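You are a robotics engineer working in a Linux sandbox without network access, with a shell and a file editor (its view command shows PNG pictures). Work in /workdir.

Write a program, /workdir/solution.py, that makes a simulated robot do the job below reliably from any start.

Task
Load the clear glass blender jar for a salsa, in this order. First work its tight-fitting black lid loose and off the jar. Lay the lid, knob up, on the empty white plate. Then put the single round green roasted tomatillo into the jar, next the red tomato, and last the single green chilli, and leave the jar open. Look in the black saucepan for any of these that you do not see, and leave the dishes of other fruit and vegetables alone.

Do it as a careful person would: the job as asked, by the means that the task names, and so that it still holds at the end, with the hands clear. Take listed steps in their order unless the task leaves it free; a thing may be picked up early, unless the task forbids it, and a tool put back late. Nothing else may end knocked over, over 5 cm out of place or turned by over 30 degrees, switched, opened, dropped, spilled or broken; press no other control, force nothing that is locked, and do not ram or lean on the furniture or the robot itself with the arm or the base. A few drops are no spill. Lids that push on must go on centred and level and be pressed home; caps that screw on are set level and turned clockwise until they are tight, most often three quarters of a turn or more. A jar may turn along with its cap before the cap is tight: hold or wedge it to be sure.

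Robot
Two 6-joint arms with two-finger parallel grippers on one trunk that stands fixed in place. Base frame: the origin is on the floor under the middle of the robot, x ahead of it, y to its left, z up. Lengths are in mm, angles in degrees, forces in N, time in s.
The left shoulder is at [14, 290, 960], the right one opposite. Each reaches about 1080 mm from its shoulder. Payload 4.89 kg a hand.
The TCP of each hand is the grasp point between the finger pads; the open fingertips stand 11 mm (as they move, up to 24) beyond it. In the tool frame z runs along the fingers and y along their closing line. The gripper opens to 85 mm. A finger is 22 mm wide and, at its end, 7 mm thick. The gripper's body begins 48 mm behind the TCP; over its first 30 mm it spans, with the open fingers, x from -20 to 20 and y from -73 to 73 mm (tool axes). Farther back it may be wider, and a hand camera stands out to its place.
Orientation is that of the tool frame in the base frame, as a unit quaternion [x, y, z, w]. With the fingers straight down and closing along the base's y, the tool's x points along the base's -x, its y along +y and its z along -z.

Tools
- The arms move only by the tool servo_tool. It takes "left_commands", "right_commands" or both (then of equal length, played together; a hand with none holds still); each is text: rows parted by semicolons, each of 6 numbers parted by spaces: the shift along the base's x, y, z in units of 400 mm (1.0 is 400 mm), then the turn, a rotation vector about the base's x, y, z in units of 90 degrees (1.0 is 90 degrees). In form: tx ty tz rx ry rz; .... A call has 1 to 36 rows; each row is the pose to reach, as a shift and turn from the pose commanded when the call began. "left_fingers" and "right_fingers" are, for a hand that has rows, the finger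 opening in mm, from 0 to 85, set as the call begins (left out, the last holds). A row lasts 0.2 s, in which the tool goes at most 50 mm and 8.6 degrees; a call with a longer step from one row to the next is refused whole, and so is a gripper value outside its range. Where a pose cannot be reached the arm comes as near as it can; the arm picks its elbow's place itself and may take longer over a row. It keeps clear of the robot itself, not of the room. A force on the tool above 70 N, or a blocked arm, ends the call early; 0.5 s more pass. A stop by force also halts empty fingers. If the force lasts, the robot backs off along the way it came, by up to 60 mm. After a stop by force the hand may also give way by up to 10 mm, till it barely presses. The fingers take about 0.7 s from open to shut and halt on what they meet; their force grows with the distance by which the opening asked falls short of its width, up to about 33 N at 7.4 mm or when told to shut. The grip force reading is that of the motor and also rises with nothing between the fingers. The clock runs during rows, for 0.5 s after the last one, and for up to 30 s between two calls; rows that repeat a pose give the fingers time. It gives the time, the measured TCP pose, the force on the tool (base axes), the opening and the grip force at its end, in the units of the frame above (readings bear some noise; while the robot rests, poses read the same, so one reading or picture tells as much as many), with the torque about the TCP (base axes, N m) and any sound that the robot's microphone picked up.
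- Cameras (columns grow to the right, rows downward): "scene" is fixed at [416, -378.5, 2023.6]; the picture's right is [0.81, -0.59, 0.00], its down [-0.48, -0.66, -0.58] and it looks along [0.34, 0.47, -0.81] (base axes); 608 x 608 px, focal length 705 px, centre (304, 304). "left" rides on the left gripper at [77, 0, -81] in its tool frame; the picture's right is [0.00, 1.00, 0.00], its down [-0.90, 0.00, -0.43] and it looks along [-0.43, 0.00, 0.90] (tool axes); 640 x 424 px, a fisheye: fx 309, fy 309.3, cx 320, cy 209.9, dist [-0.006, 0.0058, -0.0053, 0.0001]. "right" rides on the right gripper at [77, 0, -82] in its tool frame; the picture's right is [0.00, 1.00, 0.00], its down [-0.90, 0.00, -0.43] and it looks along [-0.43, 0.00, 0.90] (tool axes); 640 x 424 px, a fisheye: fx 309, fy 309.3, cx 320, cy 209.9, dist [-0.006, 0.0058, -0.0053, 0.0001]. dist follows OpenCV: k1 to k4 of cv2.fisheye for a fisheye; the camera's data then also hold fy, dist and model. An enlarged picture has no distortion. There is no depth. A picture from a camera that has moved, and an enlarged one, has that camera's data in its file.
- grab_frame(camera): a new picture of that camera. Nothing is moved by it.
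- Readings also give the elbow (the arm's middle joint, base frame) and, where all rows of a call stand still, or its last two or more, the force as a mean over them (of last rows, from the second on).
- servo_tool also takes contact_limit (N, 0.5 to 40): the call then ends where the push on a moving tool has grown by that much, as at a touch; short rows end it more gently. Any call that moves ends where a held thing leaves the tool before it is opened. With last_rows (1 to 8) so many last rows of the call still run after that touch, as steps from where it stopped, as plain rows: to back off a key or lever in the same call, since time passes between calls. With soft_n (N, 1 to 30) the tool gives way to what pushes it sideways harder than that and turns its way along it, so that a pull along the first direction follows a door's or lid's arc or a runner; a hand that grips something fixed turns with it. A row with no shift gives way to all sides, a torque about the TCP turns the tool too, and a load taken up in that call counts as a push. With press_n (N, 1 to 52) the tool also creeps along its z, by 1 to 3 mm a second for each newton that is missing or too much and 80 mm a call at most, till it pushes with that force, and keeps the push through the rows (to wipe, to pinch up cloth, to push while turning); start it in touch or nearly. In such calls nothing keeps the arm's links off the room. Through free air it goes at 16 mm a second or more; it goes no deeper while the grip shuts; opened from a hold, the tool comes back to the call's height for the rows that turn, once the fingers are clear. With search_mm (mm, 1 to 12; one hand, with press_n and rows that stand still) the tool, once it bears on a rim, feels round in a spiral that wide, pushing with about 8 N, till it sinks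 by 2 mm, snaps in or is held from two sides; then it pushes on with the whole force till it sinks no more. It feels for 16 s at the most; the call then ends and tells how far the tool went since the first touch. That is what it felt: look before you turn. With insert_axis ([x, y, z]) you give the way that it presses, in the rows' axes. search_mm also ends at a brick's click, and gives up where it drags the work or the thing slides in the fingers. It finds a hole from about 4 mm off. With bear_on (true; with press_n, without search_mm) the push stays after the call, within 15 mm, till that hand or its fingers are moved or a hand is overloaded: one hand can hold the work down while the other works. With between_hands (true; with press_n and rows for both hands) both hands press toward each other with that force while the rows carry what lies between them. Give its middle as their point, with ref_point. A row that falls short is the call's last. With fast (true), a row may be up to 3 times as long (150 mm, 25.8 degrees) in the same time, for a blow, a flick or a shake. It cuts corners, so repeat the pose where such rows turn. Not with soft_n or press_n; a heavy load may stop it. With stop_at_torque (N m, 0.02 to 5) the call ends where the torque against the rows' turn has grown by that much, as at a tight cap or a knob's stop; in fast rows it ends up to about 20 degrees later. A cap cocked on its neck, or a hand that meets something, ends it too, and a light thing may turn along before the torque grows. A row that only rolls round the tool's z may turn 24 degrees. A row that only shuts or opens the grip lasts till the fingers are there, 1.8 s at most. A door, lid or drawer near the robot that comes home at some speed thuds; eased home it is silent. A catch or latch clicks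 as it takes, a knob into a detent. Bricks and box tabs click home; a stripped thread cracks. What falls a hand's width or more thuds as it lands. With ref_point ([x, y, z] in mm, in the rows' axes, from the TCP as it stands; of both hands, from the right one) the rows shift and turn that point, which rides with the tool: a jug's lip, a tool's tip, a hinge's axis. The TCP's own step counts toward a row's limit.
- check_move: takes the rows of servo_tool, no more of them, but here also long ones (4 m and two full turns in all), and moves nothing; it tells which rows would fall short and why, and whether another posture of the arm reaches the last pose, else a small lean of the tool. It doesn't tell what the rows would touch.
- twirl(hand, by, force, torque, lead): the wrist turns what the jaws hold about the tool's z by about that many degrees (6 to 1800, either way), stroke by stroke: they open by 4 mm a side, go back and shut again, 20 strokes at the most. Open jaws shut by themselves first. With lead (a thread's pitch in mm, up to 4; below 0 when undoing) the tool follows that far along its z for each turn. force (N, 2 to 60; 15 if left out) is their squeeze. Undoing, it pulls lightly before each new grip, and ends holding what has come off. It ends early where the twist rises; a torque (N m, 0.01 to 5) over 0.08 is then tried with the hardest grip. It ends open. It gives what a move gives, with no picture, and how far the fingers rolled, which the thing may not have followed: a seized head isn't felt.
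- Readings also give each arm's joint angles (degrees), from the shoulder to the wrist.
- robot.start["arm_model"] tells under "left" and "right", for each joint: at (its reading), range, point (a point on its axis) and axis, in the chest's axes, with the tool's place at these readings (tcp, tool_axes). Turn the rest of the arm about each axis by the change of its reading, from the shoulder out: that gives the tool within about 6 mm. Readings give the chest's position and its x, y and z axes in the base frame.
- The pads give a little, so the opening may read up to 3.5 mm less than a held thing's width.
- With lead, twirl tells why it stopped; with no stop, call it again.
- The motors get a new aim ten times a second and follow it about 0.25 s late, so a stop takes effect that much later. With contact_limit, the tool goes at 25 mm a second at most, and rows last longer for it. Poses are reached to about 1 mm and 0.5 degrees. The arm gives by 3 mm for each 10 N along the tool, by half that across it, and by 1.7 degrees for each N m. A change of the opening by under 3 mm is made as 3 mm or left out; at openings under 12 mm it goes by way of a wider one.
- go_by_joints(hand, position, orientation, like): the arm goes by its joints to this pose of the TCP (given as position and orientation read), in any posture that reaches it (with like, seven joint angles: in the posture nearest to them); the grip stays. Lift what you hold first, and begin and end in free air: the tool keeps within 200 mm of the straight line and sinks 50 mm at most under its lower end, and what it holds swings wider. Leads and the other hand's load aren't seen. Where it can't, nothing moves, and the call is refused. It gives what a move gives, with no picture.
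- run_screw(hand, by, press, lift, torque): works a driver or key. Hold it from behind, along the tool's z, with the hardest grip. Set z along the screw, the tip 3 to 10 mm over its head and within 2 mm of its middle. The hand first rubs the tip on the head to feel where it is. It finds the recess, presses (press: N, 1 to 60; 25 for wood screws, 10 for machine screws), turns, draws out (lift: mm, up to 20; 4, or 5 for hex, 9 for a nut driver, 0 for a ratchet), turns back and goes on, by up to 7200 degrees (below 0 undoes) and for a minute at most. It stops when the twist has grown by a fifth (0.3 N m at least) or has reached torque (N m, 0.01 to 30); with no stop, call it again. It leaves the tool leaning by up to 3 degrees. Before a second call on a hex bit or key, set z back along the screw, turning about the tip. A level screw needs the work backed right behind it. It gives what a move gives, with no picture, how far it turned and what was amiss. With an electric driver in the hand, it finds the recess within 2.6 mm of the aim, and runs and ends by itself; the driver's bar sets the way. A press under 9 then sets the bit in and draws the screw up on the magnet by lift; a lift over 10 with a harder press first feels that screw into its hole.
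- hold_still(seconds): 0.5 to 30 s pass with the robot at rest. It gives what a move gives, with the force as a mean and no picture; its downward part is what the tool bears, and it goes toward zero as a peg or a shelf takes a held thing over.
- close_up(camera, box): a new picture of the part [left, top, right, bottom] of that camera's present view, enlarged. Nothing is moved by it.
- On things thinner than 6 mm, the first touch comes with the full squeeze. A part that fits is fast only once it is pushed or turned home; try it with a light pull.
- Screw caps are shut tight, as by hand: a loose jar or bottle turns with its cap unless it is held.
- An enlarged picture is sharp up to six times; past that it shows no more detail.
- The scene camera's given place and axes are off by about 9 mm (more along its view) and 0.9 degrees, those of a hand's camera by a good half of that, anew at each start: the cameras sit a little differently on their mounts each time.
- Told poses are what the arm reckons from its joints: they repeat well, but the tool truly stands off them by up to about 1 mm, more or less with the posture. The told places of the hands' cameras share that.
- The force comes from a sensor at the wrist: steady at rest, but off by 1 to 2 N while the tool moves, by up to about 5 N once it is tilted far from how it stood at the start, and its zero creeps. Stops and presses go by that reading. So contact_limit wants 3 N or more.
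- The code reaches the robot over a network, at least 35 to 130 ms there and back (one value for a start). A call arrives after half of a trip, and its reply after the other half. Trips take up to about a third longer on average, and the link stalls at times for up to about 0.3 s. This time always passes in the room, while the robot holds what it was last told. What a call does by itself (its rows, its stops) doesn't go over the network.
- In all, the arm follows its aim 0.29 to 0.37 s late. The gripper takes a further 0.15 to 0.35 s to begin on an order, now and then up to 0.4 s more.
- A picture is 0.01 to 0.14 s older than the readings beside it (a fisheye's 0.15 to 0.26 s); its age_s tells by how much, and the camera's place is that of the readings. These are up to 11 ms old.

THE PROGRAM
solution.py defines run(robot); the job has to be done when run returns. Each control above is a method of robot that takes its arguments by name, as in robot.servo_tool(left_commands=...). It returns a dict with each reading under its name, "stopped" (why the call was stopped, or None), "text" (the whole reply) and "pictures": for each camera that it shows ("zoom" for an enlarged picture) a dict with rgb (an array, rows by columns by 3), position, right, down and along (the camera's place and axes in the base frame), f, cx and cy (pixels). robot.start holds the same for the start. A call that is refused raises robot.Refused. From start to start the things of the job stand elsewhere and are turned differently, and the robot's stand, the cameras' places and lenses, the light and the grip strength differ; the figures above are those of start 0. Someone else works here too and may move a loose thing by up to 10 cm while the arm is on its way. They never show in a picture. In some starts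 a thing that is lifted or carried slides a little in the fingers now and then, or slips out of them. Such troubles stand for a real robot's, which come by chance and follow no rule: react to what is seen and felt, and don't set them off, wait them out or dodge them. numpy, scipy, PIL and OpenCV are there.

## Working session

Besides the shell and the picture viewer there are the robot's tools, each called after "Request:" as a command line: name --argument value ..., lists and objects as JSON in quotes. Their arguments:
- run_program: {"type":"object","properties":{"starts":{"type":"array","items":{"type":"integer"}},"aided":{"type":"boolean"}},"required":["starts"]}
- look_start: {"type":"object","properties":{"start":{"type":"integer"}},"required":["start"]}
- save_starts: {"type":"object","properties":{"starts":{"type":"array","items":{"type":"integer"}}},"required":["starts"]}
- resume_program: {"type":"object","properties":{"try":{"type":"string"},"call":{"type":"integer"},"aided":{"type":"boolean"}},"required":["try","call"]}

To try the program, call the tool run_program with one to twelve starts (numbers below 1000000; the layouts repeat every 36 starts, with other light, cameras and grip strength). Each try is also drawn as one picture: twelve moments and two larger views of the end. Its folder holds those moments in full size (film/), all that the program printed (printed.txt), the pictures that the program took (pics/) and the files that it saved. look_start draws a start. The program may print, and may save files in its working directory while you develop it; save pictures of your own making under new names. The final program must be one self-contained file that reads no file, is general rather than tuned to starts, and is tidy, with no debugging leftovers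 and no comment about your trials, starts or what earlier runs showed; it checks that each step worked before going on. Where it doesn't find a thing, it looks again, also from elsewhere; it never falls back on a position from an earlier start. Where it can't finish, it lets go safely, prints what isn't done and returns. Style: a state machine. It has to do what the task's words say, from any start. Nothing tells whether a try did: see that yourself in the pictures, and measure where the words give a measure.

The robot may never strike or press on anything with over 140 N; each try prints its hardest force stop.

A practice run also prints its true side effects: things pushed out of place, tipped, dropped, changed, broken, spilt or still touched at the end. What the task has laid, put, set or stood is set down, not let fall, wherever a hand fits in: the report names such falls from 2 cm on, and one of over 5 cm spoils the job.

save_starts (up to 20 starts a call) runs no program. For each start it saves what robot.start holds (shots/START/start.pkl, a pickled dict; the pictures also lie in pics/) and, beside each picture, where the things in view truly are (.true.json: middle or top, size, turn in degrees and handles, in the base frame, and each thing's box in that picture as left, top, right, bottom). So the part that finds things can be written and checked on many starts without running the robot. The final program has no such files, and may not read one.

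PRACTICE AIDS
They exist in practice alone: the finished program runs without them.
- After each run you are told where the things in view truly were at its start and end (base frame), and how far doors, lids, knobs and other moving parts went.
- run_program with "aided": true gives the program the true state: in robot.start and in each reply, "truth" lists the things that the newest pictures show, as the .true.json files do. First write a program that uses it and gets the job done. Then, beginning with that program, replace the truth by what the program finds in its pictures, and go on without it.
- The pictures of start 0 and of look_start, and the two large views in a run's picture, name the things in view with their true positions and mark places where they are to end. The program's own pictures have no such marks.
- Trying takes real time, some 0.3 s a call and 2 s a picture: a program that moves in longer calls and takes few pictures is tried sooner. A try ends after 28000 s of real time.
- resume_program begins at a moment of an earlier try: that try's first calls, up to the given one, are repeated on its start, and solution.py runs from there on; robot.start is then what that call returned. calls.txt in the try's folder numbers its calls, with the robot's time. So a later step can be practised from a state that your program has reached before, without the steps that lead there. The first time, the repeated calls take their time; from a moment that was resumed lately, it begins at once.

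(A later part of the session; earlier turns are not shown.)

View /workdir/runs/073_start413/film.png

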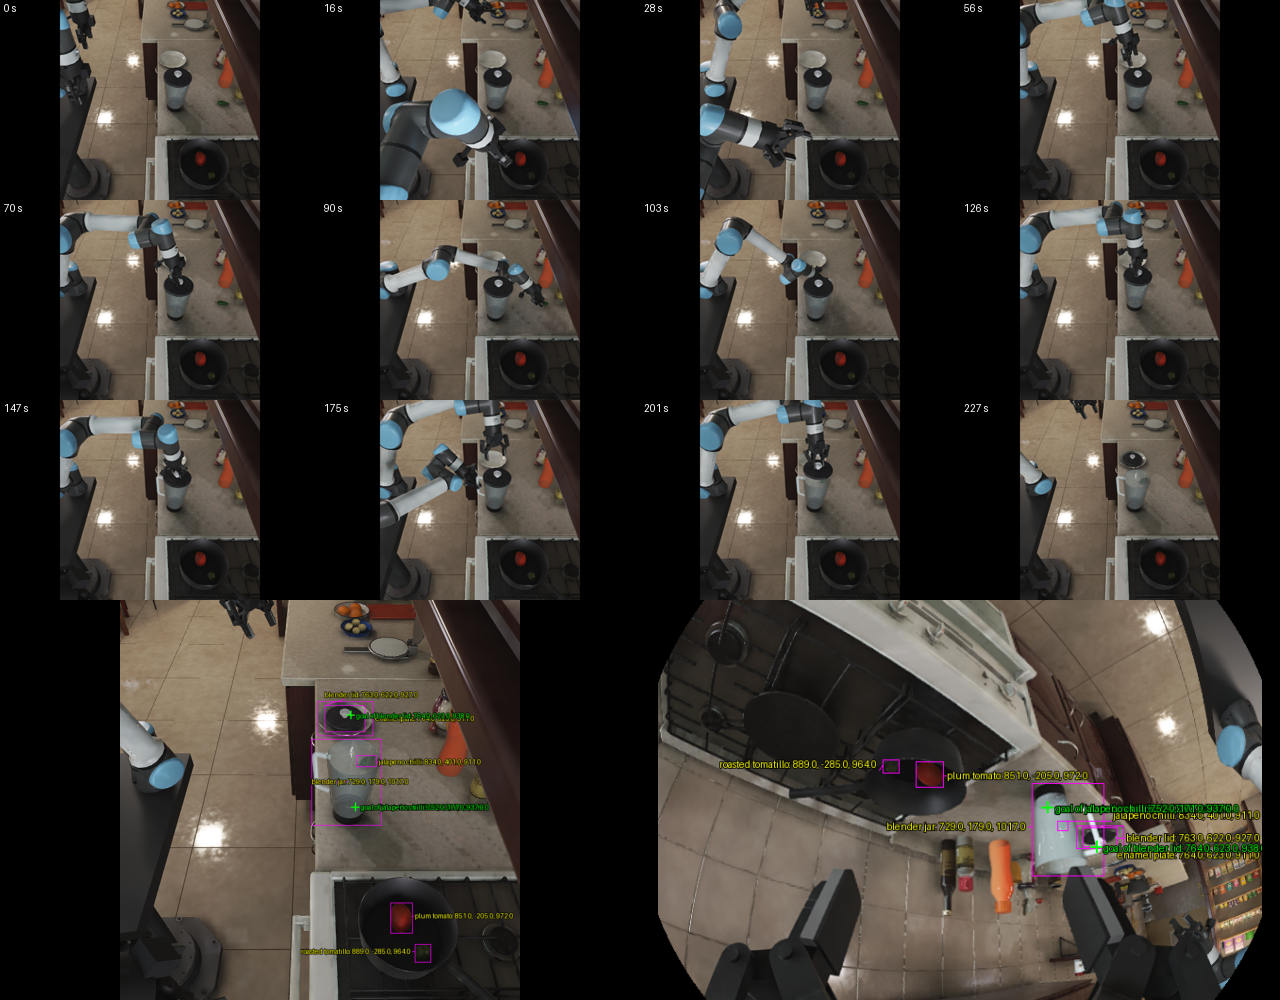

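```bash
cd /workdir && sed -n 1,400p src/g_job.py
```

```text
# ---------------------------------------------------------------- the job

class State(Enum):
    CALIBRATE = "calibrate the cameras"
    SURVEY = "look round"
    CHOOSE = "choose the next step"
    SLIDE_JAR = "slide the jar"
    TURN_JAR = "turn the jar's handle to the right hand"
    PULL_LID = "pull the lid off"
    TAKE_LID = "take the loose lid"
    LAY_LID = "lay the lid on the plate"
    PICK = "pick an ingredient up"
    DELIVER = "put it into the jar"
    PEEK = "look into the jar"
    SET_DOWN = "set it down within reach"
    TURN_BACK = "turn the jar back"
    CHECK = "check the result"
    RECOVER = "recover"
    GIVE_UP = "give up"
    DONE = "done"


@dataclass
class Held:
    """What a hand carries; its middle and spheres are in the tool frame."""
    hand: str
    kind: Kind  # None for the lid
    middle: np.ndarray
    spheres: np.ndarray
    frame: np.ndarray  # the tool's frame when it was picked up
    width: float


# Poses as (position, yaw, pitch).
REST = {"left": ((500, 470, 1340), -35, 58), "right": ((500, -450, 1340), 45, 58)}
LOOKOUTS = ({"left": ((760, 520, 1330), -35, 68), "right": ((700, -330, 1330), 35, 66)},
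            {"left": ((605, 330, 1370), -5, 66), "right": ((670, -190, 1370), 10, 68)})
PLATE_LOOKOUT = ((620, -20, 1370), 60, 72)
WAY_MARGIN = 32.0
GOOD_SCORE = -4.0
WALL_OPENING = 36.0
MOST_TROUBLES = 12
MOST_STEPS = 110


class Job:
    def __init__(self, robot):
        self.driver = Driver(robot)
        self.cameras = {}
        self.world = World()
        self.held = None
        self.loaded = []            # the ingredients that are in the jar
        self.released = None        # the ingredient that was let go in the jar's mouth, till it is seen again
        self.lid_has_slipped = False
        self.turned = 0.0           # how far the robot has turned the jar
        self.home = None            # where the jar belongs, while the robot has slid it aside
        self.blocked = None         # an ingredient that the jar stands in the way of
        self.way_is_checked = False
        self.way_out = {hand: None for hand in HANDS}  # where a hand that is among things backs out to
        self.attempt = None         # the reach that the present step is making
        self.troubles = Counter()

    # ------------------------------------------------------------ the state machine

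    def run(self):
        steps = {State.CALIBRATE: self.calibrate, State.SURVEY: self.survey, State.CHOOSE: self.choose,
                 State.SLIDE_JAR: self.slide_jar, State.TURN_JAR: self.turn_jar, State.PULL_LID: self.pull_lid,
                 State.TAKE_LID: self.take_lid, State.LAY_LID: self.lay_lid, State.TURN_BACK: self.turn_back,
                 State.PICK: self.pick, State.DELIVER: self.deliver, State.PEEK: self.peek,
                 State.SET_DOWN: self.set_down, State.CHECK: self.check, State.RECOVER: self.recover,
                 State.GIVE_UP: self.give_up}
        state, count = State.CALIBRATE, 0
        while state is not State.DONE:
            count, self.attempt = count + 1, None
            if count > MOST_STEPS or sum(self.troubles.values()) > MOST_TROUBLES:
                state = State.GIVE_UP
            try:
                state = steps[state]()
            except Trouble as trouble:
                print(f"Could not {state.value}: {trouble}.")
                self.troubles[state] += 1
                if self.attempt is not None:
                    self.world.failed.append(self.attempt)
                state = State.RECOVER
        print("Not done: " + "; ".join(self.undone()) + "." if self.undone() else "The jar is loaded and open.")

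    def undone(self):
        lid = [] if self.world.lid_is_laid else ["the lid is not on the plate"]
        is_astray = abs(self.turned) > 25.0 or (self.home is not None and norm(self.world.jar - self.home) > 40.0)
        jar = ["the jar does not stand as it stood"] if is_astray else []
        return lid + [f"the {kind.name} is not in the jar" for kind in self.remaining()] + jar

    def remaining(self):
        return [kind for kind in RECIPE if kind not in self.loaded]

    def choose(self):
        world = self.world
        if self.held is not None:
            if self.held.kind is None:
                return State.LAY_LID
            return State.SET_DOWN if world.lid_is_on else State.DELIVER
        if not world.lid_is_on and (self.lid_has_slipped or not world.lid_is_laid):
            return State.TAKE_LID
        self.review_way()
        if (self.blocked is None) != (self.home is None) and self.troubles[State.SLIDE_JAR] < 4:
            return State.SLIDE_JAR
        if self.blocked is not None and self.home is not None:
            return State.PICK
        if world.lid_is_on:
            return State.TURN_JAR if self.turn_needed() else State.PULL_LID
        if abs(self.turned) > 10.0 and self.troubles[State.TURN_BACK] < (2 if self.remaining() else 4):
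            return State.TURN_BACK
        return State.PICK if self.remaining() else State.CHECK

    def review_way(self):
        """Note whether the jar is in the way: of any ingredient while it is shut, and later of the next one."""
        world = self.world
        if self.blocked not in world.items:
            self.blocked = None
        if self.home is not None and norm(world.jar - self.home) < 20.0:
            self.home = None
        if self.home is None and not self.way_is_checked:
            kinds = [kind for kind in self.remaining()[:None if world.lid_is_on else 1] if kind in world.items]
            self.blocked = next((kind for kind in kinds if self.pick_score(kind, world.jar) < GOOD_SCORE), None)
        self.way_is_checked = True

    # ------------------------------------------------------------ looking

    def bodies(self):
        return {hand: body_spheres(hand, self.driver.joints(hand), self.driver.opening(hand), self.load(hand))
                for hand in HANDS}

    def view(self, hand, camera):
        view = View(self.driver.picture(hand), camera)
        for middles, radii in self.bodies().values():
            view.hide(middles, radii + 4.0)
        return view

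    def look(self, *hands):
        return [self.view(hand, self.cameras[hand]) for hand in hands]

    def calibrate(self):
        """Find how each camera sits on its hand; then the counter, and the colour that each camera gives it."""
        pictures = {hand: [] for hand in HANDS}
        for lookout in LOOKOUTS[::-1]:
            for hand in HANDS:
                self.go_to(hand, *lookout[hand])
                pictures[hand].append(self.driver.picture(hand))
        cameras = {hand: self.measure_camera(hand, pictures[hand]) for hand in HANDS}
        views = {hand: [View(picture, cameras[hand]) for picture in pictures[hand]] for hand in HANDS}
        self.world.corner = find_corner(views["left"] + views["right"])
        if self.world.corner is None:
            raise Trouble("the counter is not in sight")
        self.cameras = {hand: replace(cameras[hand], cast=find_cast(views[hand], self.world.corner)) for hand in HANDS}
        return State.SURVEY

    def measure_camera(self, hand, pictures):
        """Its place shows in how it sees the open fingers, and its aim when it is rolled about its line of sight."""
        def placed(camera):
            mount_error = find_mount_error([View(picture, camera) for picture in pictures])
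            if mount_error is None:
                raise Trouble("the fingers are not in sight")
            return replace(camera, mount_error=mount_error)

        camera = placed(Camera())
        first, (position, frame) = self.view(hand, camera), self.driver.pose(hand)
        roll = Rotation.from_rotvec(90.0 * SIDE[hand] * first.axes[2], degrees=True).as_matrix()
        self.go(hand, first.place + roll @ (position - first.place), roll @ frame)
        aim_error = find_aim_error([first, self.view(hand, camera)])
        return camera if aim_error is None else placed(Camera(aim_error=aim_error))

    def free_hands(self):
        return [hand for hand in HANDS if self.load(hand) is None]

    def survey(self):
        """Find everything, from further places as long as something is missing.

        With a load in hand, the hand that looked makes way, and what is still missing is left till the load is down.
        """
        views = []
        for lookout in LOOKOUTS:
            for hand in HANDS:
                self.go_to(hand, *lookout[hand])
            views += self.look(*HANDS)
        missing = self.take_stock(views)
        for aim in self.hiding_places():
            if missing:
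                views += self.look_from(lambda space, now: plan_search(space, aim, now))
                missing = self.take_stock(views)
        if self.held is not None:
            self.rest(OTHER[self.held.hand])
        elif self.released is not None and missing == [self.released.name]:
            self.loaded.append(self.released)
        elif missing:
            raise Trouble("did not find the " + ", the ".join(missing))
        self.released = None
        return State.CHOOSE

    def hiding_places(self):
        """The inside of the saucepan and the counter round the jar."""
        world = self.world
        if world.jar is None:
            return []
        return ([] if world.pan is None else [world.pan]) + list(world.jar + 110.0 * heading(np.array([50.0, -50.0])))

    def look_from(self, plan):
        """Look with the free hand that can best take the planned pose; gives the view in a list, if there is one."""
        reaches = (plan(Space(self.world, hand, OPEN), self.driver.joints(hand)) for hand in self.free_hands())
        reaches = [reach for reach in reaches if reach is not None]
        if not reaches:
            return []
        hand = max(reaches, key=lambda reach: reach.score).hand
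        self.rest(OTHER[hand])
        reach = plan(self.space(hand, OPEN), self.driver.joints(hand))
        if reach is None:
            return []
        self.go(hand, reach.position, reach.frame, OPEN)
        return self.look(hand)

    def take_stock(self, views):
        """Bring the world up to date from views of the whole place; gives the names of what is missing."""
        world = self.world
        found = {}
        for name, find in (("pan", find_pan), ("plate", find_plate), ("knob", find_knob), ("jar", find_jar)):
            if name == "jar" and world.lid_is_on:
                found[name] = at_height(world.knob, COUNTER_Z)
            elif name != "knob" or self.held is None or self.held.kind is not None:
                found[name] = find_again(find, views, world, getattr(world, name))
            if found.get(name) is not None:
                setattr(world, name, found[name])
        missing = [name for name, place in found.items() if place is None]
        if "jar" in missing:
            return missing
        world.handle = find_handle(views, world)
        if world.handle is None and world.lid_is_on:
            missing.append("handle")
        world.items = {}
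        self.map_clutter(views)
        for kind in self.remaining()[::-1]:
            if self.held is None or self.held.kind != kind:
                item = find_item(kind, views, world)
                if item is None:
                    missing.append(kind.name)
                else:
                    world.items[kind] = item
        self.map_clutter(views)
        return missing

    def map_clutter(self, views):
        """Clutter is whatever is not known, and it takes the clear views of both hands to tell where it stands."""
        if self.held is None:
            self.world.clutter = find_clutter(views, self.world)

    def measure_knob(self, hand):
        """Measure the knob from near by; gives how far it is from where it was thought to be."""
        world = self.world
        knob = find_knob(self.look(hand), world, world.knob)
        if knob is None:
            raise Trouble("the knob is not in sight")
        shift, world.knob = knob - world.knob, knob
        if world.lid_is_on:
            world.jar = at_height(knob, COUNTER_Z)
        return shift

    def measure_jar(self, hand):
        world = self.world
        if world.lid_is_on:
            return self.measure_knob(hand)
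        jar = find_jar(self.look(*HANDS), world, world.jar)
        if jar is None:
            raise Trouble("the jar is not in sight")
        shift, world.jar = jar - world.jar, jar
        return shift

    def measure_handle(self, _):
        world, views = self.world, self.look(*HANDS)
        before = world.jar + HANDLE_R * heading(world.handle)
        jar = find_jar(views, world, world.jar)
        if jar is None:
            raise Trouble("the jar is not in sight")
        if norm(jar - world.jar) > 12.0:
            world.jar, world.knob = jar, at_height(jar, KNOB_Z)
        handle = find_handle(views, world)
        if handle is None:
            raise Trouble("the handle is not in sight")
        world.handle = handle
        return world.jar + HANDLE_R * heading(world.handle) - before

    def measure_item(self, hand, kind):
        """Gives None if the plan no longer holds although the ingredient may be in its place."""
        world, before = self.world, self.world.items[kind]
        views, has_changed = self.look(hand), False
        if norm(before.middle[:2] - world.pan[:2]) < PAN_R:
            pan = find_pan(views, world, world.pan)
            if pan is not None and norm(pan - world.pan) > 14.0:
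                has_changed, world.pan = True, pan
        item = find_item(kind, views, world, before.middle)
        if item is None:
            raise Trouble(f"the {kind.name} is not in sight")
        turn = wrap(2.0 * (item.yaw - before.yaw)) / 2.0
        has_changed |= kind.is_long and abs(turn) > 12.0
        world.items[kind] = replace(item, yaw=before.yaw + turn / 2.0) if abs(turn) < 30.0 else item
        return None if has_changed else item.middle - before.middle

    # ------------------------------------------------------------ moving

    def load(self, hand):
        return self.held.spheres if self.held is not None and self.held.hand == hand else None

    def space(self, hand, opening=None):
        """The room for a hand, which leaves the other one free to back out."""
        opening = self.driver.opening(hand) if opening is None else opening
        other, (middles, radii) = OTHER[hand], self.bodies()[OTHER[hand]]
        if self.way_out[other] is not None:
            joints = joints_for(other, self.way_out[other], self.driver.pose(other)[1])
            if np.isfinite(joints).all():
                backed_out = body_spheres(other, joints, self.driver.opening(other), self.load(other))[0]
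                middles, radii = np.vstack([middles, backed_out]), np.tile(radii, 2)
        return Space(self.world, hand, opening, (middles, radii), self.load(hand))

    def go(self, hand, position, frame, fingers=None):
        """Go to a pose in free air by a way that is clear of everything."""
        self.back_out(hand)
        goal = joints_for(hand, position, frame)
        if not np.isfinite(goal).all():
            raise Trouble(f"the {hand} arm is too short")
        for _ in range(3):
            if np.abs(goal - self.driver.joints(hand)).max() < 0.3:
                if fingers is not None and abs(fingers - self.driver.asked[hand]) > 1.0:
                    self.driver.fingers(hand, fingers)
                return
            way = self.way_to(hand, goal, max(self.driver.opening(hand), fingers or 0.0))
            arrived = self.driver.travel(hand, way, fingers=fingers)
            self.check_hold(hand)
            if arrived:
                return
        raise Trouble(f"the {hand} hand did not arrive")

    def way_to(self, hand, goal, opening):
        """A way that, if it can, also keeps off wherever the jar might have been moved to. Loads stay over the top."""
        start, space, least_x = self.driver.joints(hand), self.space(hand, opening), None
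        if self.load(hand) is not None:
            least_x = min(self.world.corner[0] + 60.0, arm_shape(hand, np.array([start, goal]))[0][:, 0].min() - 25.0)
        choices = [[(space, WAY_MARGIN, 0.12)], [(space, WAY_MARGIN / 2, 0.12)]]
        if self.world.jar is not None:
            zone = World(clutter=[(self.world.jar, RIM_R + MOVED, RIM_Z)])
            choices.insert(0, choices[0] + [(replace(space, world=zone, other=None), 0.0, 0.4)])
        for rules in choices:
            way = find_way(start, goal, rules, least_x)
            if way is not None:
                return way
        raise Trouble(f"there is no clear way for the {hand} hand")

    def go_to(self, hand, position, yaw, pitch):
        fingers = OPEN if self.load(hand) is None else None
        self.go(hand, np.array(position, float), tool_frames(yaw, pitch, 0.0), fingers)

    def rest(self, hand):
        self.go_to(hand, *REST[hand])

    def back_out(self, hand):
        """Leave the narrow place that the hand is in by the way it came."""
        goal, self.way_out[hand] = self.way_out[hand], None
        if goal is not None:
            for _ in range(2):
                if self.driver.line(hand, goal, step=30.0):
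                    break
            self.check_hold(hand)

    def check_hold(self, hand):
        if self.load(hand) is None:
            return
        opening, force = self.driver.opening(hand), self.driver.grip_force(hand)
        if force < 1.5 or opening < self.held.width - 12.0:
            self.lid_has_slipped |= self.held.kind is None
            self.held = self.attempt = None
            raise Trouble("the load has left the fingers")

    def come_near(self, hand, plan, measure, opening=None):
        """Go to the start of a reach and measure its aim from there, anew till the aim is where it was expected."""
        for tolerance in (7.0, 7.0, 12.0, 12.0, 15.0):
            reach = plan()
            if reach is None:
                raise Trouble(f"the {hand} hand cannot reach it")
            self.attempt = reach
            self.go(hand, reach.before, reach.frame, opening)
            shift = measure(hand)
            if shift is not None and norm(shift) < tolerance:
                return replace(reach, position=reach.position + shift)
        raise Trouble("its place is not steady")

    def enter(self, reach):
        """Go the last, straight way slowly, and no further than to a touch."""
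        hand = reach.hand
        self.way_out[hand] = reach.before
        if norm(self.driver.pose(hand)[0] - reach.before) > 2.0:
            self.driver.line(hand, reach.position + 0.85 * reach.way_out, reach.frame)
        for _ in range(2):
            self.driver.line(hand, reach.position, reach.frame, contact_limit=6.0)
            self.check_hold(hand)
```

```bash
cd /workdir && sed -n 400,760p src/g_job.py
```

```text
            self.check_hold(hand)
            if norm(self.driver.pose(hand)[0] - reach.position) < 4.0:
                return
        raise Trouble(f"the {hand} hand met something")

    def lower(self, reach):
        """Lower the load till it is borne, near the height of the reach, and let go of it."""
        hand = reach.hand
        self.driver.line(hand, reach.position + 18.0 * UP, reach.frame, step=25.0)
        self.check_hold(hand)
        for _ in range(2):
            self.driver.line(hand, reach.position - 6.0 * UP, step=3.0, contact_limit=3.5)
            if self.driver.pose(hand)[0][2] < reach.position[2] + 7.0:
                break
        held, self.held = self.held, None
        position, frame = self.driver.pose(hand)
        self.driver.fingers(hand, held.width + (30.0 if held.kind is None else RELEASE_GAP))
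        self.way_out[hand] = position + reach.way_out
        return position + frame @ held.middle

    def take(self, hand, kind, middle, spheres):
        position, frame = self.driver.pose(hand)
        spheres = np.c_[(spheres[:, :3] - position) @ frame, spheres[:, 3]]
        self.held = Held(hand, kind, (middle - position) @ frame, spheres, frame, self.driver.opening(hand))

    def grip(self, hand, least, most, what):
        """Shut the fingers on something hard and check its width."""
        self.driver.fingers(hand, 0.0)
        if not least < self.driver.opening(hand) < most:
            raise Trouble(f"the fingers missed {what}")

    def squeeze(self, hand, kind):
        """Bring the fingers up to an ingredient, then shut them by just so much that they hold it unbruised."""
        for opening in kind.width + np.array([3.0, -5.7, -11.0]):
            self.driver.fingers(hand, opening)
            if self.driver.grip_force(hand) > 3.0 + 2.0 * (opening > kind.width):
                return
        raise Trouble(f"the fingers missed the {kind.name}")

    # ------------------------------------------------------------ the jar

    def knob_space(self, hand):
        return self.space(hand, OPEN).allowing(lid=10.0)

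    def jar_grips(self, hand):
        """The room for a hand that moves the jar, and its grips: on the shut jar's knob, or on the open one's wall."""
        if self.world.lid_is_on:
            return Space(self.world, hand, OPEN, allow={"lid": 10.0}), knob_grips(self.world.knob)
        return Space(self.world, hand, WALL_OPENING), rim_grips(self.world.jar)

    def seize_jar(self, hand, plan):
        is_shut = self.world.lid_is_on
        self.rest(OTHER[hand])
        reach = self.come_near(hand, plan, self.measure_jar, OPEN if is_shut else WALL_OPENING)
        self.enter(reach)
        self.grip(hand, *((30.0, 48.0, "the knob") if is_shut else (1.5, 16.0, "the jar's wall")))
        return reach

    def leave_jar(self, hand, way_out):
        self.driver.fingers(hand, OPEN if self.world.lid_is_on else WALL_OPENING)
        self.way_out[hand] = self.driver.pose(hand)[0] + way_out
        self.back_out(hand)
        self.measure_jar(hand)

    def pick_score(self, kind, jar):
        """How well an ingredient could be picked up with the jar at this place."""
        world = self.world.with_jar_at(jar)
        reaches = [plan_pick(Space(world, hand, OPEN), world.items[kind]) for hand in HANDS]
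        return max(score_of(reach) for reach in reaches)

    def plan_slide(self, hand, shift):
        """The open jar stays upright only if it is dragged square to the wall that is gripped."""
        space, grips = self.jar_grips(hand)
        if not self.world.lid_is_on:
            grips.merit[:, np.abs(heading(ROUND) @ unit(shift)) < 0.99] = -np.inf
        here = grips.scores(*grips.rate(space))
        free = space.allowing(jar=TOUCH, handle=TOUCH, lid=TOUCH, knob=TOUCH)
        there = grips.scores(*grips.rate(free, (shift / 2, shift)))
        return grips.best(hand, np.minimum(here, there), self.driver.joints(hand))

    def shift_that_frees(self, kind):
        """A short slide of the jar after which the ingredient can be picked up well, or at least better; or None."""
        world = self.world
        best, to_beat = None, self.pick_score(kind, world.jar) + 3.0
        for length in (70.0, 100.0, 130.0):
            for shift in length * heading(np.arange(0.0, 360.0, 30.0)):
                score = self.pick_score(kind, world.jar + shift) if world.has_room_to_slide(shift) else -np.inf
                if score > to_beat and any(self.plan_slide(hand, shift) for hand in HANDS):
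                    best, to_beat = shift, score
            if best is not None and to_beat >= GOOD_SCORE + 4.0:
                break
        return best

    def slide_jar(self):
        """Slide the jar out of the way of an ingredient, or back to its place."""
        world, driver = self.world, self.driver
        shift = self.shift_that_frees(self.blocked) if self.home is None else self.home - world.jar
        if shift is None:
            self.blocked = None
            return State.CHOOSE
        hand = max(HANDS, key=lambda hand: score_of(self.plan_slide(hand, shift)))
        reach = self.seize_jar(hand, lambda: self.plan_slide(hand, shift))
        start, lift = driver.pose(hand)[0], 6.0 * UP * world.lid_is_on
        driver.line(hand, start + lift, step=3.0)
        driver.line(hand, start + lift + shift, step=9.0, contact_limit=15.0)
        driver.line(hand, at_height(driver.pose(hand)[0], start[2]), step=3.0)
        self.home = world.jar if self.home is None else self.home
        self.world = world.with_jar_at(world.jar + (driver.pose(hand)[0] - start) * (1, 1, 0))
        self.leave_jar(hand, reach.way_out)
        return State.CHOOSE

    def turn_needed(self):
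        """The least turn of the jar after which the right hand can hold its handle well."""
        world, grips = self.world, handle_grips(self.world.jar)
        scores = grips.scores(*grips.rate(Space(world, "right", 55.0, allow={"handle": TOUCH}))).max(0)
        turns = wrap(ROUND - world.handle)
        if scores[np.argmin(np.abs(turns))] >= min(scores.max() - 4.0, 6.0):
            return 0.0
        good = np.min([np.roll(scores, k) for k in (-2, 0, 2)], 0)
        turns = turns[good >= min(good.max() - 2.0, 9.0)]
        for turn in sorted(np.r_[turns, turns - 360.0 * np.sign(turns)], key=abs):
            bar = world.jar + HANDLE_R * heading(world.handle + np.linspace(0.0, turn, 40))
            sweep = bar[:, None] + (np.array(HANDLE_CORNERS)[1:3, 1:] - COUNTER_Z) * UP
            room = world.gap(sweep, "counter", "stove", "jar", "handle", "lid", "knob").min(-1)
            if room.min() >= min(HANDLE_HALF + 8.0, room[0] - 1.0):
                return turn
        raise Trouble("the handle cannot be brought within reach")

    def stroke(self, wanted):
        """Grip the jar, turn it about its own axis toward the wanted angle and let go."""
        world, angles = self.world, {}

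        def plan(hand):
            reach, angles[hand] = plan_stroke(*self.jar_grips(hand), wanted, self.driver.joints(hand))
            return reach

        hand = "left" if world.lid_is_on else max(HANDS, key=lambda hand: score_of(plan(hand)))
        reach = self.seize_jar(hand, lambda: plan(hand))
        self.driver.arc(hand, world.jar, angles[hand], turn=5.0)
        turn = angles[hand] + wrap(bearing((self.driver.pose(hand)[1] @ reach.frame.T)[:, 0]) - angles[hand])
        self.turned += turn
        world.handle = None if world.handle is None else wrap(world.handle + turn)
        self.leave_jar(hand, yawed(turn) @ reach.way_out)

    def turn_jar(self):
        self.stroke(self.turn_needed())
        return State.CHOOSE

    def turn_back(self):
        self.stroke(-self.turned)
        return State.CHOOSE

    # ------------------------------------------------------------ the lid

    def plan_knob(self, hand):
        """A grip on the knob with which the lid can also be lifted and laid on the plate."""
        world, grips = self.world, knob_grips(self.world.knob)
        here = grips.scores(*grips.rate(self.knob_space(hand)))
        lifted = grips.scores(*grips.rate(self.knob_space(hand), (55.0 * UP,)))
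        laid = knob_grips(at_height(world.plate, PLATE_WELL_Z + LID_HEIGHT))
        there = laid.scores(*laid.rate(Space(replace(world, knob=None), hand, OPEN, allow={"plate": 8.0})))
        scores = np.minimum(np.minimum(here, lifted + 6.0), there.max(1, keepdims=True) + 4.0)
        return grips.best(hand, scores, self.driver.joints(hand))

    def plan_handle(self, hand):
        world = self.world
        grips = handle_grips(world.jar)
        turn = yawed(world.handle)
        positions = world.jar + (grips.positions[:, 0] - world.jar) @ turn.T
        return best_reach(self.space(hand, 55.0), positions, turn @ grips.frames[:, 0], grips.ways_out[:, 0] @ turn.T,
                          grips.merit[:, 0], 5.0, 14.0, self.driver.joints(hand))

    def pull_lid(self):
        """The right hand holds the jar down by its handle while the left one draws the lid out by its knob."""
        world, driver = self.world, self.driver
        self.rest("left")
        self.enter(self.come_near("right", lambda: self.plan_handle("right"), self.measure_handle, 55.0))
        self.grip("right", 9.0, 28.0, "the handle")
        self.enter(self.come_near("left", lambda: self.plan_knob("left"), self.measure_knob, OPEN))
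        empty = driver.weigh("left")
        self.grip("left", 30.0, 48.0, "the knob")
        start = driver.pose("left")[0]
        for rise in (22.0, 34.0):
            driver.line("left", start + rise * UP, step=4.0)
            if driver.opening("left") < 30.0:
                raise Trouble("the knob has left the fingers")
            if driver.weigh("left") - empty < 4.5:
                break
        else:
            driver.line("left", start, step=4.0)
            raise Trouble("it is still fast")
        knob, world.knob = world.knob + driver.pose("left")[0] - start, None
        self.take("left", None, knob, lid_spheres(knob))
        self.way_out["left"] = start + 55.0 * UP
        driver.fingers("right", 55.0)
        self.back_out("left")
        self.back_out("right")
        return State.CHOOSE

    def take_lid(self):
        world, hand = self.world, "left"
        self.rest(OTHER[hand])
        self.enter(self.come_near(hand, lambda: self.plan_knob(hand), self.measure_knob, OPEN))
        self.grip(hand, 30.0, 48.0, "the knob")
        self.take(hand, None, world.knob, lid_spheres(world.knob))
        world.knob = None
        self.way_out[hand] = self.driver.pose(hand)[0] + 55.0 * UP
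        self.back_out(hand)
        return State.CHOOSE

    def lay_lid(self):
        world, held = self.world, self.held
        hand = held.hand

        def plan():
            spot = at_height(world.plate, PLATE_WELL_Z + LID_HEIGHT)
            space = self.space(hand, 70.0).allowing(plate=TOUCH, counter=8.0)
            return plan_put(space, spot[None], np.zeros(1), held.middle, held.frame, self.driver.joints(hand))

        def measure(_):
            self.go_to(OTHER[hand], *PLATE_LOOKOUT)
            plate = find_plate(self.look(*HANDS), world, world.plate)
            if plate is None:
                raise Trouble("the plate is not in sight")
            shift, world.plate = plate - world.plate, plate
            return shift

        reach = self.come_near(hand, plan, measure)
        world.knob, self.lid_has_slipped = self.lower(reach), False
        self.way_out[hand] -= 50.0 * reach.frame[:, 2]
        self.back_out(hand)
        self.measure_knob(hand)
        return State.CHOOSE

    # ------------------------------------------------------------ the ingredients

    def pick(self):
        world = self.world
        kind = self.blocked if world.lid_is_on else self.remaining()[0]
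        if kind not in world.items:
            raise Trouble(f"the {kind.name} has not been found")

        def worth(hand):
            reach = plan_pick(Space(world, hand, OPEN), world.items[kind])
            if reach is None:
                return -np.inf
            delivers = world.lid_is_on or plan_drop(Space(world, hand, OPEN), kind, np.zeros(3)) is not None
            return reach.score + 30.0 * delivers

        def plan():
            """Clutter is mapped generously, so a hand that finds no other grip may come nearer to it."""
            spaces = (self.space(hand).allowing(clutter=nearer) for nearer in (0.0, 8.0, 16.0))
            reaches = (plan_pick(space, world.items[kind], self.driver.joints(hand)) for space in spaces)
            return next(filter(None, reaches), None)

        hand = max(HANDS, key=worth)
        self.rest(OTHER[hand])
        reach = self.come_near(hand, plan, lambda _: self.measure_item(hand, kind), spread_for(kind))
        self.enter(reach)
        self.squeeze(hand, kind)
        item = world.items.pop(kind)
        self.take(hand, kind, item.middle, item.spheres())
        self.back_out(hand)
        return State.CHOOSE

    def deliver(self):
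        held = self.held
        hand, kind = held.hand, held.kind

        def plan():
            return plan_drop(self.space(hand), kind, held.middle, self.driver.joints(hand))

        if plan() is None:
            return State.SET_DOWN
        reach = self.come_near(hand, plan, self.measure_jar)
        self.enter(reach)
        self.held, self.released = None, kind
        self.driver.fingers(hand, held.width + RELEASE_GAP)
        self.back_out(hand)
        return State.PEEK

    def peek(self):
        """See whether the next ingredient of the recipe lies in the jar."""
        world, kind = self.world, self.remaining()[0]
        for _ in range(2):
            views = self.look_from(plan_peek)
            jar = find_jar(views, world, world.jar) if views else None
            if jar is None:
                break
            shift, world.jar = jar - world.jar, jar
            if norm(shift) < 25.0:
                if is_in_jar(kind, views[0], world):
                    self.loaded.append(kind)
                    self.released = None
                    return State.CHOOSE
                break
        return State.SURVEY

    def set_down(self):
        """Lay the ingredient on a free spot of the counter from which it can be brought to the jar."""
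        world, held = self.world, self.held
        hand, kind = held.hand, held.kind
        x, y = grid(world.corner[0] + np.arange(60, 330, 30), world.corner[1] + np.arange(70, 700, 30))
        spots = np.c_[x, y, np.full(len(x), COUNTER_Z + kind.height / 2)]
        later = world if self.home is None else world.with_jar_at(self.home)
        room = np.minimum(*(w.gap(spots + 60.0 * UP, "counter", "stove") for w in (world, later)))
        room = np.minimum(room, world.gap(spots, "counter"))
        taker = max(HANDS, key=lambda h: -norm(later.jar - arm_base(h)))
        merit = 0.1 * np.minimum(room, 120.0) - 0.05 * np.maximum(norm(spots - arm_base(taker)) - 780.0, 0.0)
        merit -= 0.01 * norm(spots - self.driver.pose(hand)[0])
        spots, merit = spots[room > 50.0], merit[room > 50.0]
        space = self.space(hand, kind.width + RELEASE_GAP).allowing(counter=6.0)
        reach = plan_put(space, spots, merit, held.middle, held.frame, self.driver.joints(hand))
        if reach is None:
            raise Trouble("there is no free spot")
        self.go(hand, reach.before, reach.frame)
        core = (self.driver.pose(hand)[1] @ (held.spheres[-1, :3] - held.spheres[0, :3]))
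        world.items[kind] = Item(kind, self.lower(reach), bearing(core))
        self.back_out(hand)
        self.blocked = None
        return State.CHOOSE

    # ------------------------------------------------------------ ending and recovering

    def check(self):
        """With both hands clear, see that the lid still lies on the plate."""
        self.survey()
        return State.DONE if self.world.lid_is_laid else State.CHOOSE

    def let_go(self):
        for hand in self.free_hands():
            if self.way_out[hand] is not None:
                self.driver.fingers(hand, min(self.driver.opening(hand) + 25.0, OPEN))
                self.back_out(hand)

    def recover(self):
        self.let_go()
        self.way_is_checked = False
        if not self.cameras:
            return State.CALIBRATE
        is_lost = self.held is None and self.remaining() and self.remaining()[0] not in self.world.items
        return State.PEEK if is_lost and self.world.lid_is_laid else State.SURVEY

    def give_up(self):
        """Draw the free hands back, then set down what is held and draw that hand back too."""
        endings = [self.let_go] + [partial(self.rest, hand) for hand in self.free_hands()]
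        if self.held is not None:
            endings += [self.set_down if self.held.kind else self.lay_lid, self.let_go]
            endings += [partial(self.rest, hand) for hand in HANDS]
        for ending in endings:
            try:
                ending()
            except Trouble as trouble:
                print(f"While giving up: {trouble}.")
        return State.DONE


def run(robot):
    Job(robot).run()
```

```bash
cd /workdir && cat src/a_head.py src/b_arm.py src/c_world.py
```

```text
"""Load the blender jar for a salsa.

The lid is pulled off by its knob while the other hand holds the jar's handle, and is laid on the plate.
Then the tomatillo, the tomato and the chilli go into the jar, in that order.

Lengths are in mm, angles in degrees and forces in N, all in the robot's base frame.
"""
import heapq
from collections import Counter
from dataclasses import dataclass, field, replace
from enum import Enum
from functools import partial

import cv2
import numpy as np
from scipy.spatial.transform import Rotation

# ---------------------------------------------------------------- the kitchen and its things

COUNTER_X, COUNTER_Z = 480.0, 900.0  # nothing of the kitchen is nearer than COUNTER_X
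STOVE_Z, GRATE_Z, STOVE_RIM = 926.0, 946.0, 30.0
CUPBOARD_X, CUPBOARD_Z = 900.0, 1500.0
CLUTTER_Z = 1200.0  # bottles and the like are taken to be this tall

COLLAR_R, COLLAR_Z = 49.0, 930.0
RIM_R, RIM_Z = 73.0, 1135.0
CONTENTS_Z = 985.0  # the loaded jar is filled to about here
JAR_WALL, WALL_LEAN = 6.0, 5.5
HANDLE_R, HANDLE_Z, HANDLE_HALF = 106.5, 1051.0, 9.0
HANDLE_CORNERS = ((76.0, 1117.0), (110.8, 1112.0), (102.0, 988.0), (62.0, 978.0))  # radius and height
LID_R, LID_Z = 76.0, 1149.0
KNOB_R, KNOB_Z = 20.5, 1168.0
LID_HEIGHT = 41.0  # from the lid's underside to the middle of its knob
PLATE_R, PLATE_Z, PLATE_WELL_Z = 106.0, 922.0, 904.0
PAN_R, PAN_Z, PAN_FLOOR_R, PAN_FLOOR_Z = 107.0, 1035.0, 97.0, 947.0


@dataclass(frozen=True)
class Kind:
    """What an ingredient is like."""
    name: str
    length: float
    width: float
    height: float
    reds: tuple     # the range of log(red / green) on it, less that of the counter
    yellows: tuple  # the same for log(green / blue)
    tone: tuple     # the weights of log red, green and blue in which it exceeds what it lies on

    @property
    def is_long(self):
        return self.length > 1.2 * self.width


TOMATILLO = Kind("tomatillo", 37.0, 36.0, 34.0, (-0.17, 0.005), (0.05, 0.55), (-3.0, 9.0, -6.0))
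TOMATO = Kind("tomato", 68.0, 47.0, 50.0, (0.38, 1.4), (-0.08, 0.31), (3.5, -3.5, 0.0))
CHILLI = Kind("chilli", 66.0, 26.0, 24.0, (-0.8, -0.16), (0.0, 0.65), (-6.0, 8.0, -2.0))
RECIPE = (TOMATILLO, TOMATO, CHILLI)

# ---------------------------------------------------------------- geometry

UP = np.array([0.0, 0.0, 1.0])


def norm(v):
    return np.linalg.norm(v, axis=-1)


def dot(a, b):
    return (a * b).sum(-1)


def unit(v):
    return v / np.maximum(norm(v), 1e-9)[..., None]


def wrap(angle):
    return (angle + 180.0) % 360.0 - 180.0


def heading(yaw):
    """The level unit vector(s) at this angle from the base's x."""
    yaw = np.radians(yaw)
    return np.stack([np.cos(yaw), np.sin(yaw), np.zeros_like(yaw)], -1)


def bearing(v):
    return np.degrees(np.arctan2(v[..., 1], v[..., 0]))


def at_height(point, z):
    return np.array([point[0], point[1], z], float)


def yawed(angle):
    """Rotation matrices about the vertical."""
    x = heading(np.asarray(angle, float))
    return np.stack([x, np.cross(UP, x), np.broadcast_to(UP, x.shape)], -1)


def grid(*axes):
    """Every combination of the given values, as one flat array for each."""
    return [a.ravel() for a in np.meshgrid(*(np.asarray(a, float) for a in axes), indexing="ij")]


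def tool_frames(yaw, pitch, roll):
    """Tool frames whose fingers head to yaw and dip by pitch; at roll 0 the camera is on the lower side."""
    yaw, pitch, roll = np.broadcast_arrays(*(np.asarray(a, float) for a in (yaw, pitch, roll)))
    pitch, roll = np.radians(pitch)[..., None], np.radians(roll)[..., None]
    z = heading(yaw) * np.cos(pitch) - UP * np.sin(pitch)
    side = heading(yaw + 90.0)
    x = np.cross(side, z) * np.cos(roll) + side * np.sin(roll)
    return np.stack([x, np.cross(z, x), z], -1)


def turn_between(a, b):
    """The angle between two (stacks of) frames."""
    return np.degrees(np.arccos(np.clip(((a * b).sum((-1, -2)) - 1.0) / 2.0, -1.0, 1.0)))


def segment_distance(points, a, b):
    a, b = np.asarray(a, float), np.asarray(b, float)
    share = np.clip(dot(points - a, b - a) / max(dot(b - a, b - a), 1e-9), 0.0, 1.0)
    return norm(points - a - share[..., None] * (b - a))


def post_distance(points, middle, radius, top):
    """Signed distance to an upright cylinder."""
    out = norm(points[..., :2] - middle[:2]) - radius
    over = points[..., 2] - top
    return np.hypot(np.maximum(out, 0.0), np.maximum(over, 0.0)) + np.minimum(np.maximum(out, over), 0.0)


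def sphere_distance(points, middles, radii):
    """Signed distance to the nearest of some spheres."""
    squares = (dot(points, points)[..., None] - 2.0 * points @ np.swapaxes(middles, -1, -2)
               + dot(middles, middles)[..., None, :])
    return (np.sqrt(np.maximum(squares, 0.0)) - radii).min(-1)


def profile(points, middle):
    """Radius and height of points about an upright axis."""
    return np.stack([norm(points[..., :2] - middle[:2]), points[..., 2]], -1)


# ---------------------------------------------------------------- the arms

HANDS = ("left", "right")
SIDE = {"left": 1.0, "right": -1.0}
OTHER = {"left": "right", "right": "left"}
UPPER_ARM, FOREARM, WRIST_SIDE, WRIST_RISE, WRIST_TO_TCP = 425.0, 392.0, 134.0, 100.0, 242.0
JOINT_LOW = np.array([-160.0, -88.0, 17.0, -58.0, 14.0, -172.0])
JOINT_HIGH = np.array([160.0, 105.0, 155.0, 265.0, 166.0, 172.0])
OPEN = 85.0
FOREARM_SPHERES, HAND_SPHERES = slice(5, 16), slice(28, None)  # parts of what body_spheres gives
CAMERA_PLACE = np.array([77.0, 0.0, -81.4])
CAMERA_AXES = np.array([[0.0, 1.0, 0.0], [-0.9032, 0.0, -0.4292], [-0.4292, 0.0, 0.9032]])  # right, down, along


def arm_base(hand):
    return np.array([60.0, 420.0 * SIDE[hand], 960.0])


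def joints_for(hand, position, frame):
    """The six joint angles that give these tool poses; NaN where the arm is too short."""
    side, x, z = SIDE[hand], frame[..., 0], frame[..., 2]
    wrist = position - WRIST_TO_TCP * z - arm_base(hand)
    with np.errstate(invalid="ignore"):
        swing = bearing(wrist) + side * np.degrees(np.arcsin(WRIST_SIDE / norm(wrist[..., :2])))
        out, across = heading(swing), heading(swing + 90.0)
        rise = unit(np.cross(z, across))
        far, high = dot(wrist - WRIST_RISE * rise, out), (wrist - WRIST_RISE * rise)[..., 2]
        bend = np.arccos((far ** 2 + high ** 2 - UPPER_ARM ** 2 - FOREARM ** 2) / (2 * UPPER_ARM * FOREARM))
    lean = np.arctan2(far, high) - np.arctan2(FOREARM * np.sin(bend), UPPER_ARM + FOREARM * np.cos(bend))
    nod = lean + bend + np.arctan2(rise[..., 2], dot(rise, out))
    tilt = np.arccos(np.clip(-side * dot(z, across), -1.0, 1.0))
    roll = side * np.arctan2(dot(np.cross(rise, x), z), -dot(rise, x))
    return np.degrees(np.stack([-side * np.radians(swing), lean, bend, nod, tilt, roll], -1))


def within_range(joints):
    return ((joints >= JOINT_LOW) & (joints <= JOINT_HIGH)).all(-1)


def arm_shape(hand, joints):
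    """Tool position, tool frame and the arm's links (start, end, radius, sphere count) at these joint angles."""
    side, base = SIDE[hand], arm_base(hand)
    out, across = heading(-side * joints[..., 0]), heading(90.0 - side * joints[..., 0])
    lean, bend, nod, tilt, roll = (np.radians(joints[..., i:i + 1]) for i in range(1, 6))
    elbow = base + UPPER_ARM * (np.sin(lean) * out + np.cos(lean) * UP)
    joint = elbow + FOREARM * (np.sin(lean + bend) * out + np.cos(lean + bend) * UP)
    rise = np.cos(nod - lean - bend) * out + np.sin(nod - lean - bend) * UP
    inward = -side * across
    wrist = joint + WRIST_SIDE * inward + WRIST_RISE * rise
    z = np.cos(tilt) * inward + np.sin(tilt) * np.cross(across, rise)
    x = -np.cos(roll) * rise + side * np.sin(roll) * np.cross(z, rise)
    links = ((base + WRIST_SIDE * inward, elbow + WRIST_SIDE * inward, 62.0, 5),
             (elbow, joint, 44.0, 9),
             (joint - 15.0 * inward, joint + WRIST_SIDE * inward, 43.0, 5),
             (wrist - 112.0 * rise, wrist + 12.0 * rise, 43.0, 4),
             (wrist - 22.0 * z, wrist + 112.0 * z, 42.0, 5))
    return wrist + WRIST_TO_TCP * z, np.stack([x, np.cross(z, x), z], -1), links


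def fingertip(opening):
    """How far the fingertips stand beyond the TCP."""
    return np.sqrt(57.5 ** 2 - (opening / 2 - 5.5) ** 2) - 33.0


def pad_corners(opening):
    return np.stack(grid([-11, 11], [-opening / 2 - 7, opening / 2 + 7], [fingertip(opening)]), -1)


def hand_spheres(opening):
    """Spheres (x, y, z, radius) in the tool frame that cover the gripper and its camera."""
    half, tip = opening / 2, fingertip(opening)
    knuckle = np.array([half + 23.0, tip - 51.0])
    crank = np.array([61.0 + 0.05 * opening, -93.0 + 0.2 * (OPEN - opening)])
    pivot = np.array([13.0, -80.0])
    finger = [(7.5, half + 3.5, tip - back, 3.8) for back in (3.5, 14.0, 25.0)]
    finger += [(5.0, half + 9.0, tip - 35.0, 9.0), (6.0, *knuckle, 8.5), (6.0, *crank, 9.0),
               (6.0, *(knuckle + crank) / 2, 8.5), (12.0, half + 5.0, tip - 47.0, 8.5),
               (12.0, *(pivot + (half + 5.0, tip - 47.0)) / 2, 8.5)]
    spheres = [(sx * x, sy * y, z, r) for x, y, z, r in finger for sx in (-1, 1) for sy in (-1, 1)]
    spheres += [(0, y, -85, 26) for y in (-20, 20)] + [(0, 0, -112, 39), (54, 0, -116, 15)]
    spheres += [(x, y, z, 12) for x, z in ((78, -95), (90, -99), (86, -110)) for y in (-7, 7)]
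    return np.array(spheres, float)


def body_spheres(hand, joints, opening, load=None):
    """Middles and radii of the spheres that cover an arm, its hand and the load (spheres in the tool frame)."""
    position, frame, links = arm_shape(hand, joints)
    tool = hand_spheres(opening) if load is None else np.vstack([hand_spheres(opening), load])
    middles = [a[..., None, :] + np.linspace(0, 1, n)[:, None] * (b - a)[..., None, :] for a, b, _, n in links]
    middles.append(position[..., None, :] + tool[:, :3] @ np.swapaxes(frame, -1, -2))
    return np.concatenate(middles, -2), np.concatenate([np.full(n, r) for _, _, r, n in links] + [tool[:, 3]])


# ---------------------------------------------------------------- what is known about the room

@dataclass
class Item:
    """An ingredient where it lies."""
    kind: Kind
    middle: np.ndarray
    yaw: float = 0.0

    def core(self):
        half = heading(self.yaw) * (self.kind.length - self.kind.width) / 2
        return self.middle - half, self.middle + half

    def distance(self, points):
        return segment_distance(points, *self.core()) - self.kind.width / 2

    def spheres(self):
        return np.c_[np.linspace(*self.core(), 3), np.full(3, self.kind.width / 2)]


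def lid_spheres(knob):
    rings = [knob + radius * heading(np.arange(0.0, 360.0, step)) - 29.0 * UP for radius, step in ((66, 18), (35, 60))]
    return np.c_[np.vstack(rings), np.full(26, 12.0)]


def jar_spheres(jar):
    return jar + np.linspace(20.0, 250.0, 8)[:, None] * UP, np.linspace(55.0, 80.0, 8)


@dataclass
class World:
    jar: np.ndarray = None      # a point of the jar's axis
    handle: float = None        # the bearing of its handle
    knob: np.ndarray = None     # the middle of the lid's knob, None while the lid is held
    plate: np.ndarray = None
    pan: np.ndarray = None
    corner: np.ndarray = None   # where the counter's front meets the stove, which lies at smaller y
    items: dict = field(default_factory=dict)
    clutter: list = field(default_factory=list)  # upright cylinders: (middle, radius, top)
    failed: list = field(default_factory=list)   # the reaches with which a step has gone wrong

    @property
    def lid_is_on(self):
        return self.knob is not None and self.knob[2] > RIM_Z

    @property
    def lid_is_laid(self):
        return (self.knob is not None and self.plate is not None and not self.lid_is_on
                and norm(self.knob[:2] - self.plate[:2]) < PLATE_R - LID_R)

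    def without(self, kind):
        return replace(self, items={k: item for k, item in self.items.items() if k != kind})

    def with_jar_at(self, jar):
        return replace(self, jar=jar, knob=at_height(jar, KNOB_Z) if self.lid_is_on else self.knob)

    def gap(self, points, *but):
        """The distance from points to the nearest thing, leaving out those named."""
        return np.min([distance() for name, distance in self.distances(points).items() if name not in but], 0)

    def has_room_to_slide(self, shift):
        """Whether the jar would stay on the counter and clear of other things."""
        around = heading(np.arange(0.0, 360.0, 15.0))
        toward_handle = around if self.handle is None else heading(np.array([self.handle]))
        hull = [radius * around + height * UP for radius, height in ((COLLAR_R, 12.0), (60.0, 90.0), (LID_R, 240.0))]
        hull += [(out + HANDLE_HALF) * toward_handle + (z - COUNTER_Z) * UP for out, z in HANDLE_CORNERS]
        way = np.linspace(self.jar, self.jar + shift, 8)[:, None] + np.vstack(hull)
        room = self.gap(way, "counter", "jar", "handle", "lid", "knob").min(-1)
        stays_on_top = (self.jar + shift)[0] >= min(self.corner[0] + COLLAR_R + 10.0, self.jar[0])
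        return stays_on_top and room.min() >= min(15.0, room[0] - 1.0)

    def ground(self, points):
        """The height of what things at these places lie on."""
        height = np.where(points[..., 1] < self.corner[1] - STOVE_RIM, GRATE_Z, COUNTER_Z)
        for middle, radius, floor in ((self.pan, PAN_R, PAN_FLOOR_Z), (self.plate, PLATE_R - 10.0, PLATE_WELL_Z)):
            if middle is not None:
                height = np.where(norm(points[..., :2] - middle[:2]) < radius, floor, height)
        return height

    def distances(self, points):
        """Functions, by the obstacle's name, that give the distance from these points to it."""
        x, y, z = points[..., 0], points[..., 1], points[..., 2]
        parts = {"counter": lambda: np.maximum(z - COUNTER_Z, COUNTER_X - x),
                 "cupboard": lambda: np.maximum(CUPBOARD_X - x, CUPBOARD_Z - z)}
        if self.corner is not None:
            beside = y - self.corner[1]
            parts["stove"] = lambda: np.maximum(np.minimum(np.maximum(z - STOVE_Z, beside),
                                                           np.maximum(z - GRATE_Z, beside + STOVE_RIM)), COUNTER_X - x)
        if self.jar is not None:
            parts["jar"] = lambda: self.jar_distance(points)
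            parts["handle"] = lambda: self.handle_distance(points)
        if self.knob is not None:
            parts["lid"] = lambda: np.maximum(post_distance(points, self.knob, LID_R, self.knob[2] - KNOB_Z + LID_Z),
                                              self.knob[2] - LID_HEIGHT - z)
            parts["knob"] = lambda: np.maximum(post_distance(points, self.knob, KNOB_R, self.knob[2] + 5.0),
                                               self.knob[2] - LID_HEIGHT - z)
        if self.plate is not None:
            parts["plate"] = lambda: post_distance(points, self.plate, PLATE_R, PLATE_Z)
        if self.pan is not None:
            parts["pan"] = lambda: segment_distance(profile(points, self.pan), (PAN_FLOOR_R, PAN_FLOOR_Z),
                                                    (PAN_R - 2.0, PAN_Z - 2.0)) - 2.5
        if self.clutter:
            parts["clutter"] = lambda: np.min([post_distance(points, *post) for post in self.clutter], 0)
        for kind, item in self.items.items():
            parts[kind.name] = lambda item=item: item.distance(points)
        return parts

    def jar_distance(self, points):
        half = JAR_WALL / 2
        return segment_distance(profile(points, self.jar), (COLLAR_R + 1.0 - half, COUNTER_Z),
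                                (RIM_R - half, RIM_Z - half)) - half

    def handle_distance(self, points):
        """While the handle's bearing is unknown, it counts as standing all round the jar."""
        flat, aside = profile(points, self.jar), 0.0
        if self.handle is not None:
            offset = points - self.jar
            flat = np.stack([offset @ heading(self.handle), points[..., 2]], -1)
            aside = offset @ heading(self.handle + 90.0)
        gaps = [segment_distance(flat, a, b) for a, b in zip(HANDLE_CORNERS, HANDLE_CORNERS[1:])]
        return np.hypot(np.min(gaps, 0), aside) - HANDLE_HALF


ARM_GAP = 12.0      # extra room between the two arms
OWN_GAP = 24.0      # the room that a hand needs to its own forearm
TOUCH = np.inf      # the allowance for an obstacle that may be touched
PAD_EASE = 12.0     # the pads may come this much nearer to the worktop than to things whose places are measured


@dataclass
class Space:
    """The room that one arm has, with its fingers at one opening and, perhaps, a load."""
    world: World
    hand: str
    opening: float
    other: tuple = None         # the other arm's spheres
    load: np.ndarray = None
    allow: dict = field(default_factory=dict)  # by an obstacle's name, how much nearer it may be approached

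    def allowing(self, **allow):
        return replace(self, allow={**self.allow, **allow})

    def doubt(self, positions, frames):
        """A cost for each pose that is like those with which steps have gone wrong."""
        return sum(6.0 * ((norm(positions - reach.position) < 50.0) & (turn_between(frames, reach.frame) < 24.0))
                   for reach in self.world.failed if reach.hand == self.hand)

    def clearance(self, joints):
        """The least gap to any obstacle, for each row of joint angles; very low where they are out of range."""
        result = np.full(len(joints), -1e3)
        usable = np.flatnonzero(within_range(joints))
        for first in range(0, len(usable), 400):
            rows = usable[first:first + 400]
            middles, radii = body_spheres(self.hand, joints[rows], self.opening, self.load)
            ease = PAD_EASE * (radii < 4.0)
            gaps = [distance() + self.allow.get(name, 0.0) + (ease if name in ("counter", "stove") else 0.0)
                    for name, distance in self.world.distances(middles).items() if self.allow.get(name) != TOUCH]
            if self.other is not None:
                gaps.append(sphere_distance(middles, *self.other) - ARM_GAP)
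            own = sphere_distance(middles[:, HAND_SPHERES], middles[:, FOREARM_SPHERES], radii[FOREARM_SPHERES])
            own = (own - radii[HAND_SPHERES]).min(-1) - OWN_GAP  # it rests on the joints alone, so a little is plenty
            result[rows] = np.minimum((np.min(gaps, 0) - radii).min(-1), 4.0 * own)
        return result

    def along(self, positions, frames, shifts):
        """For each pose, the least clearance while the tool is moved by each of the shifts in turn."""
        least, before = np.full(len(positions), np.inf), None
        for shift in shifts:
            joints = joints_for(self.hand, positions + shift, frames)
            if before is not None:
                least[~(np.abs(joints - before).max(-1) < 60.0)] = -1e3
            alive = least > -5.0
            least[alive] = np.minimum(least[alive], self.clearance(joints[alive]))
            before = joints
        return least
```

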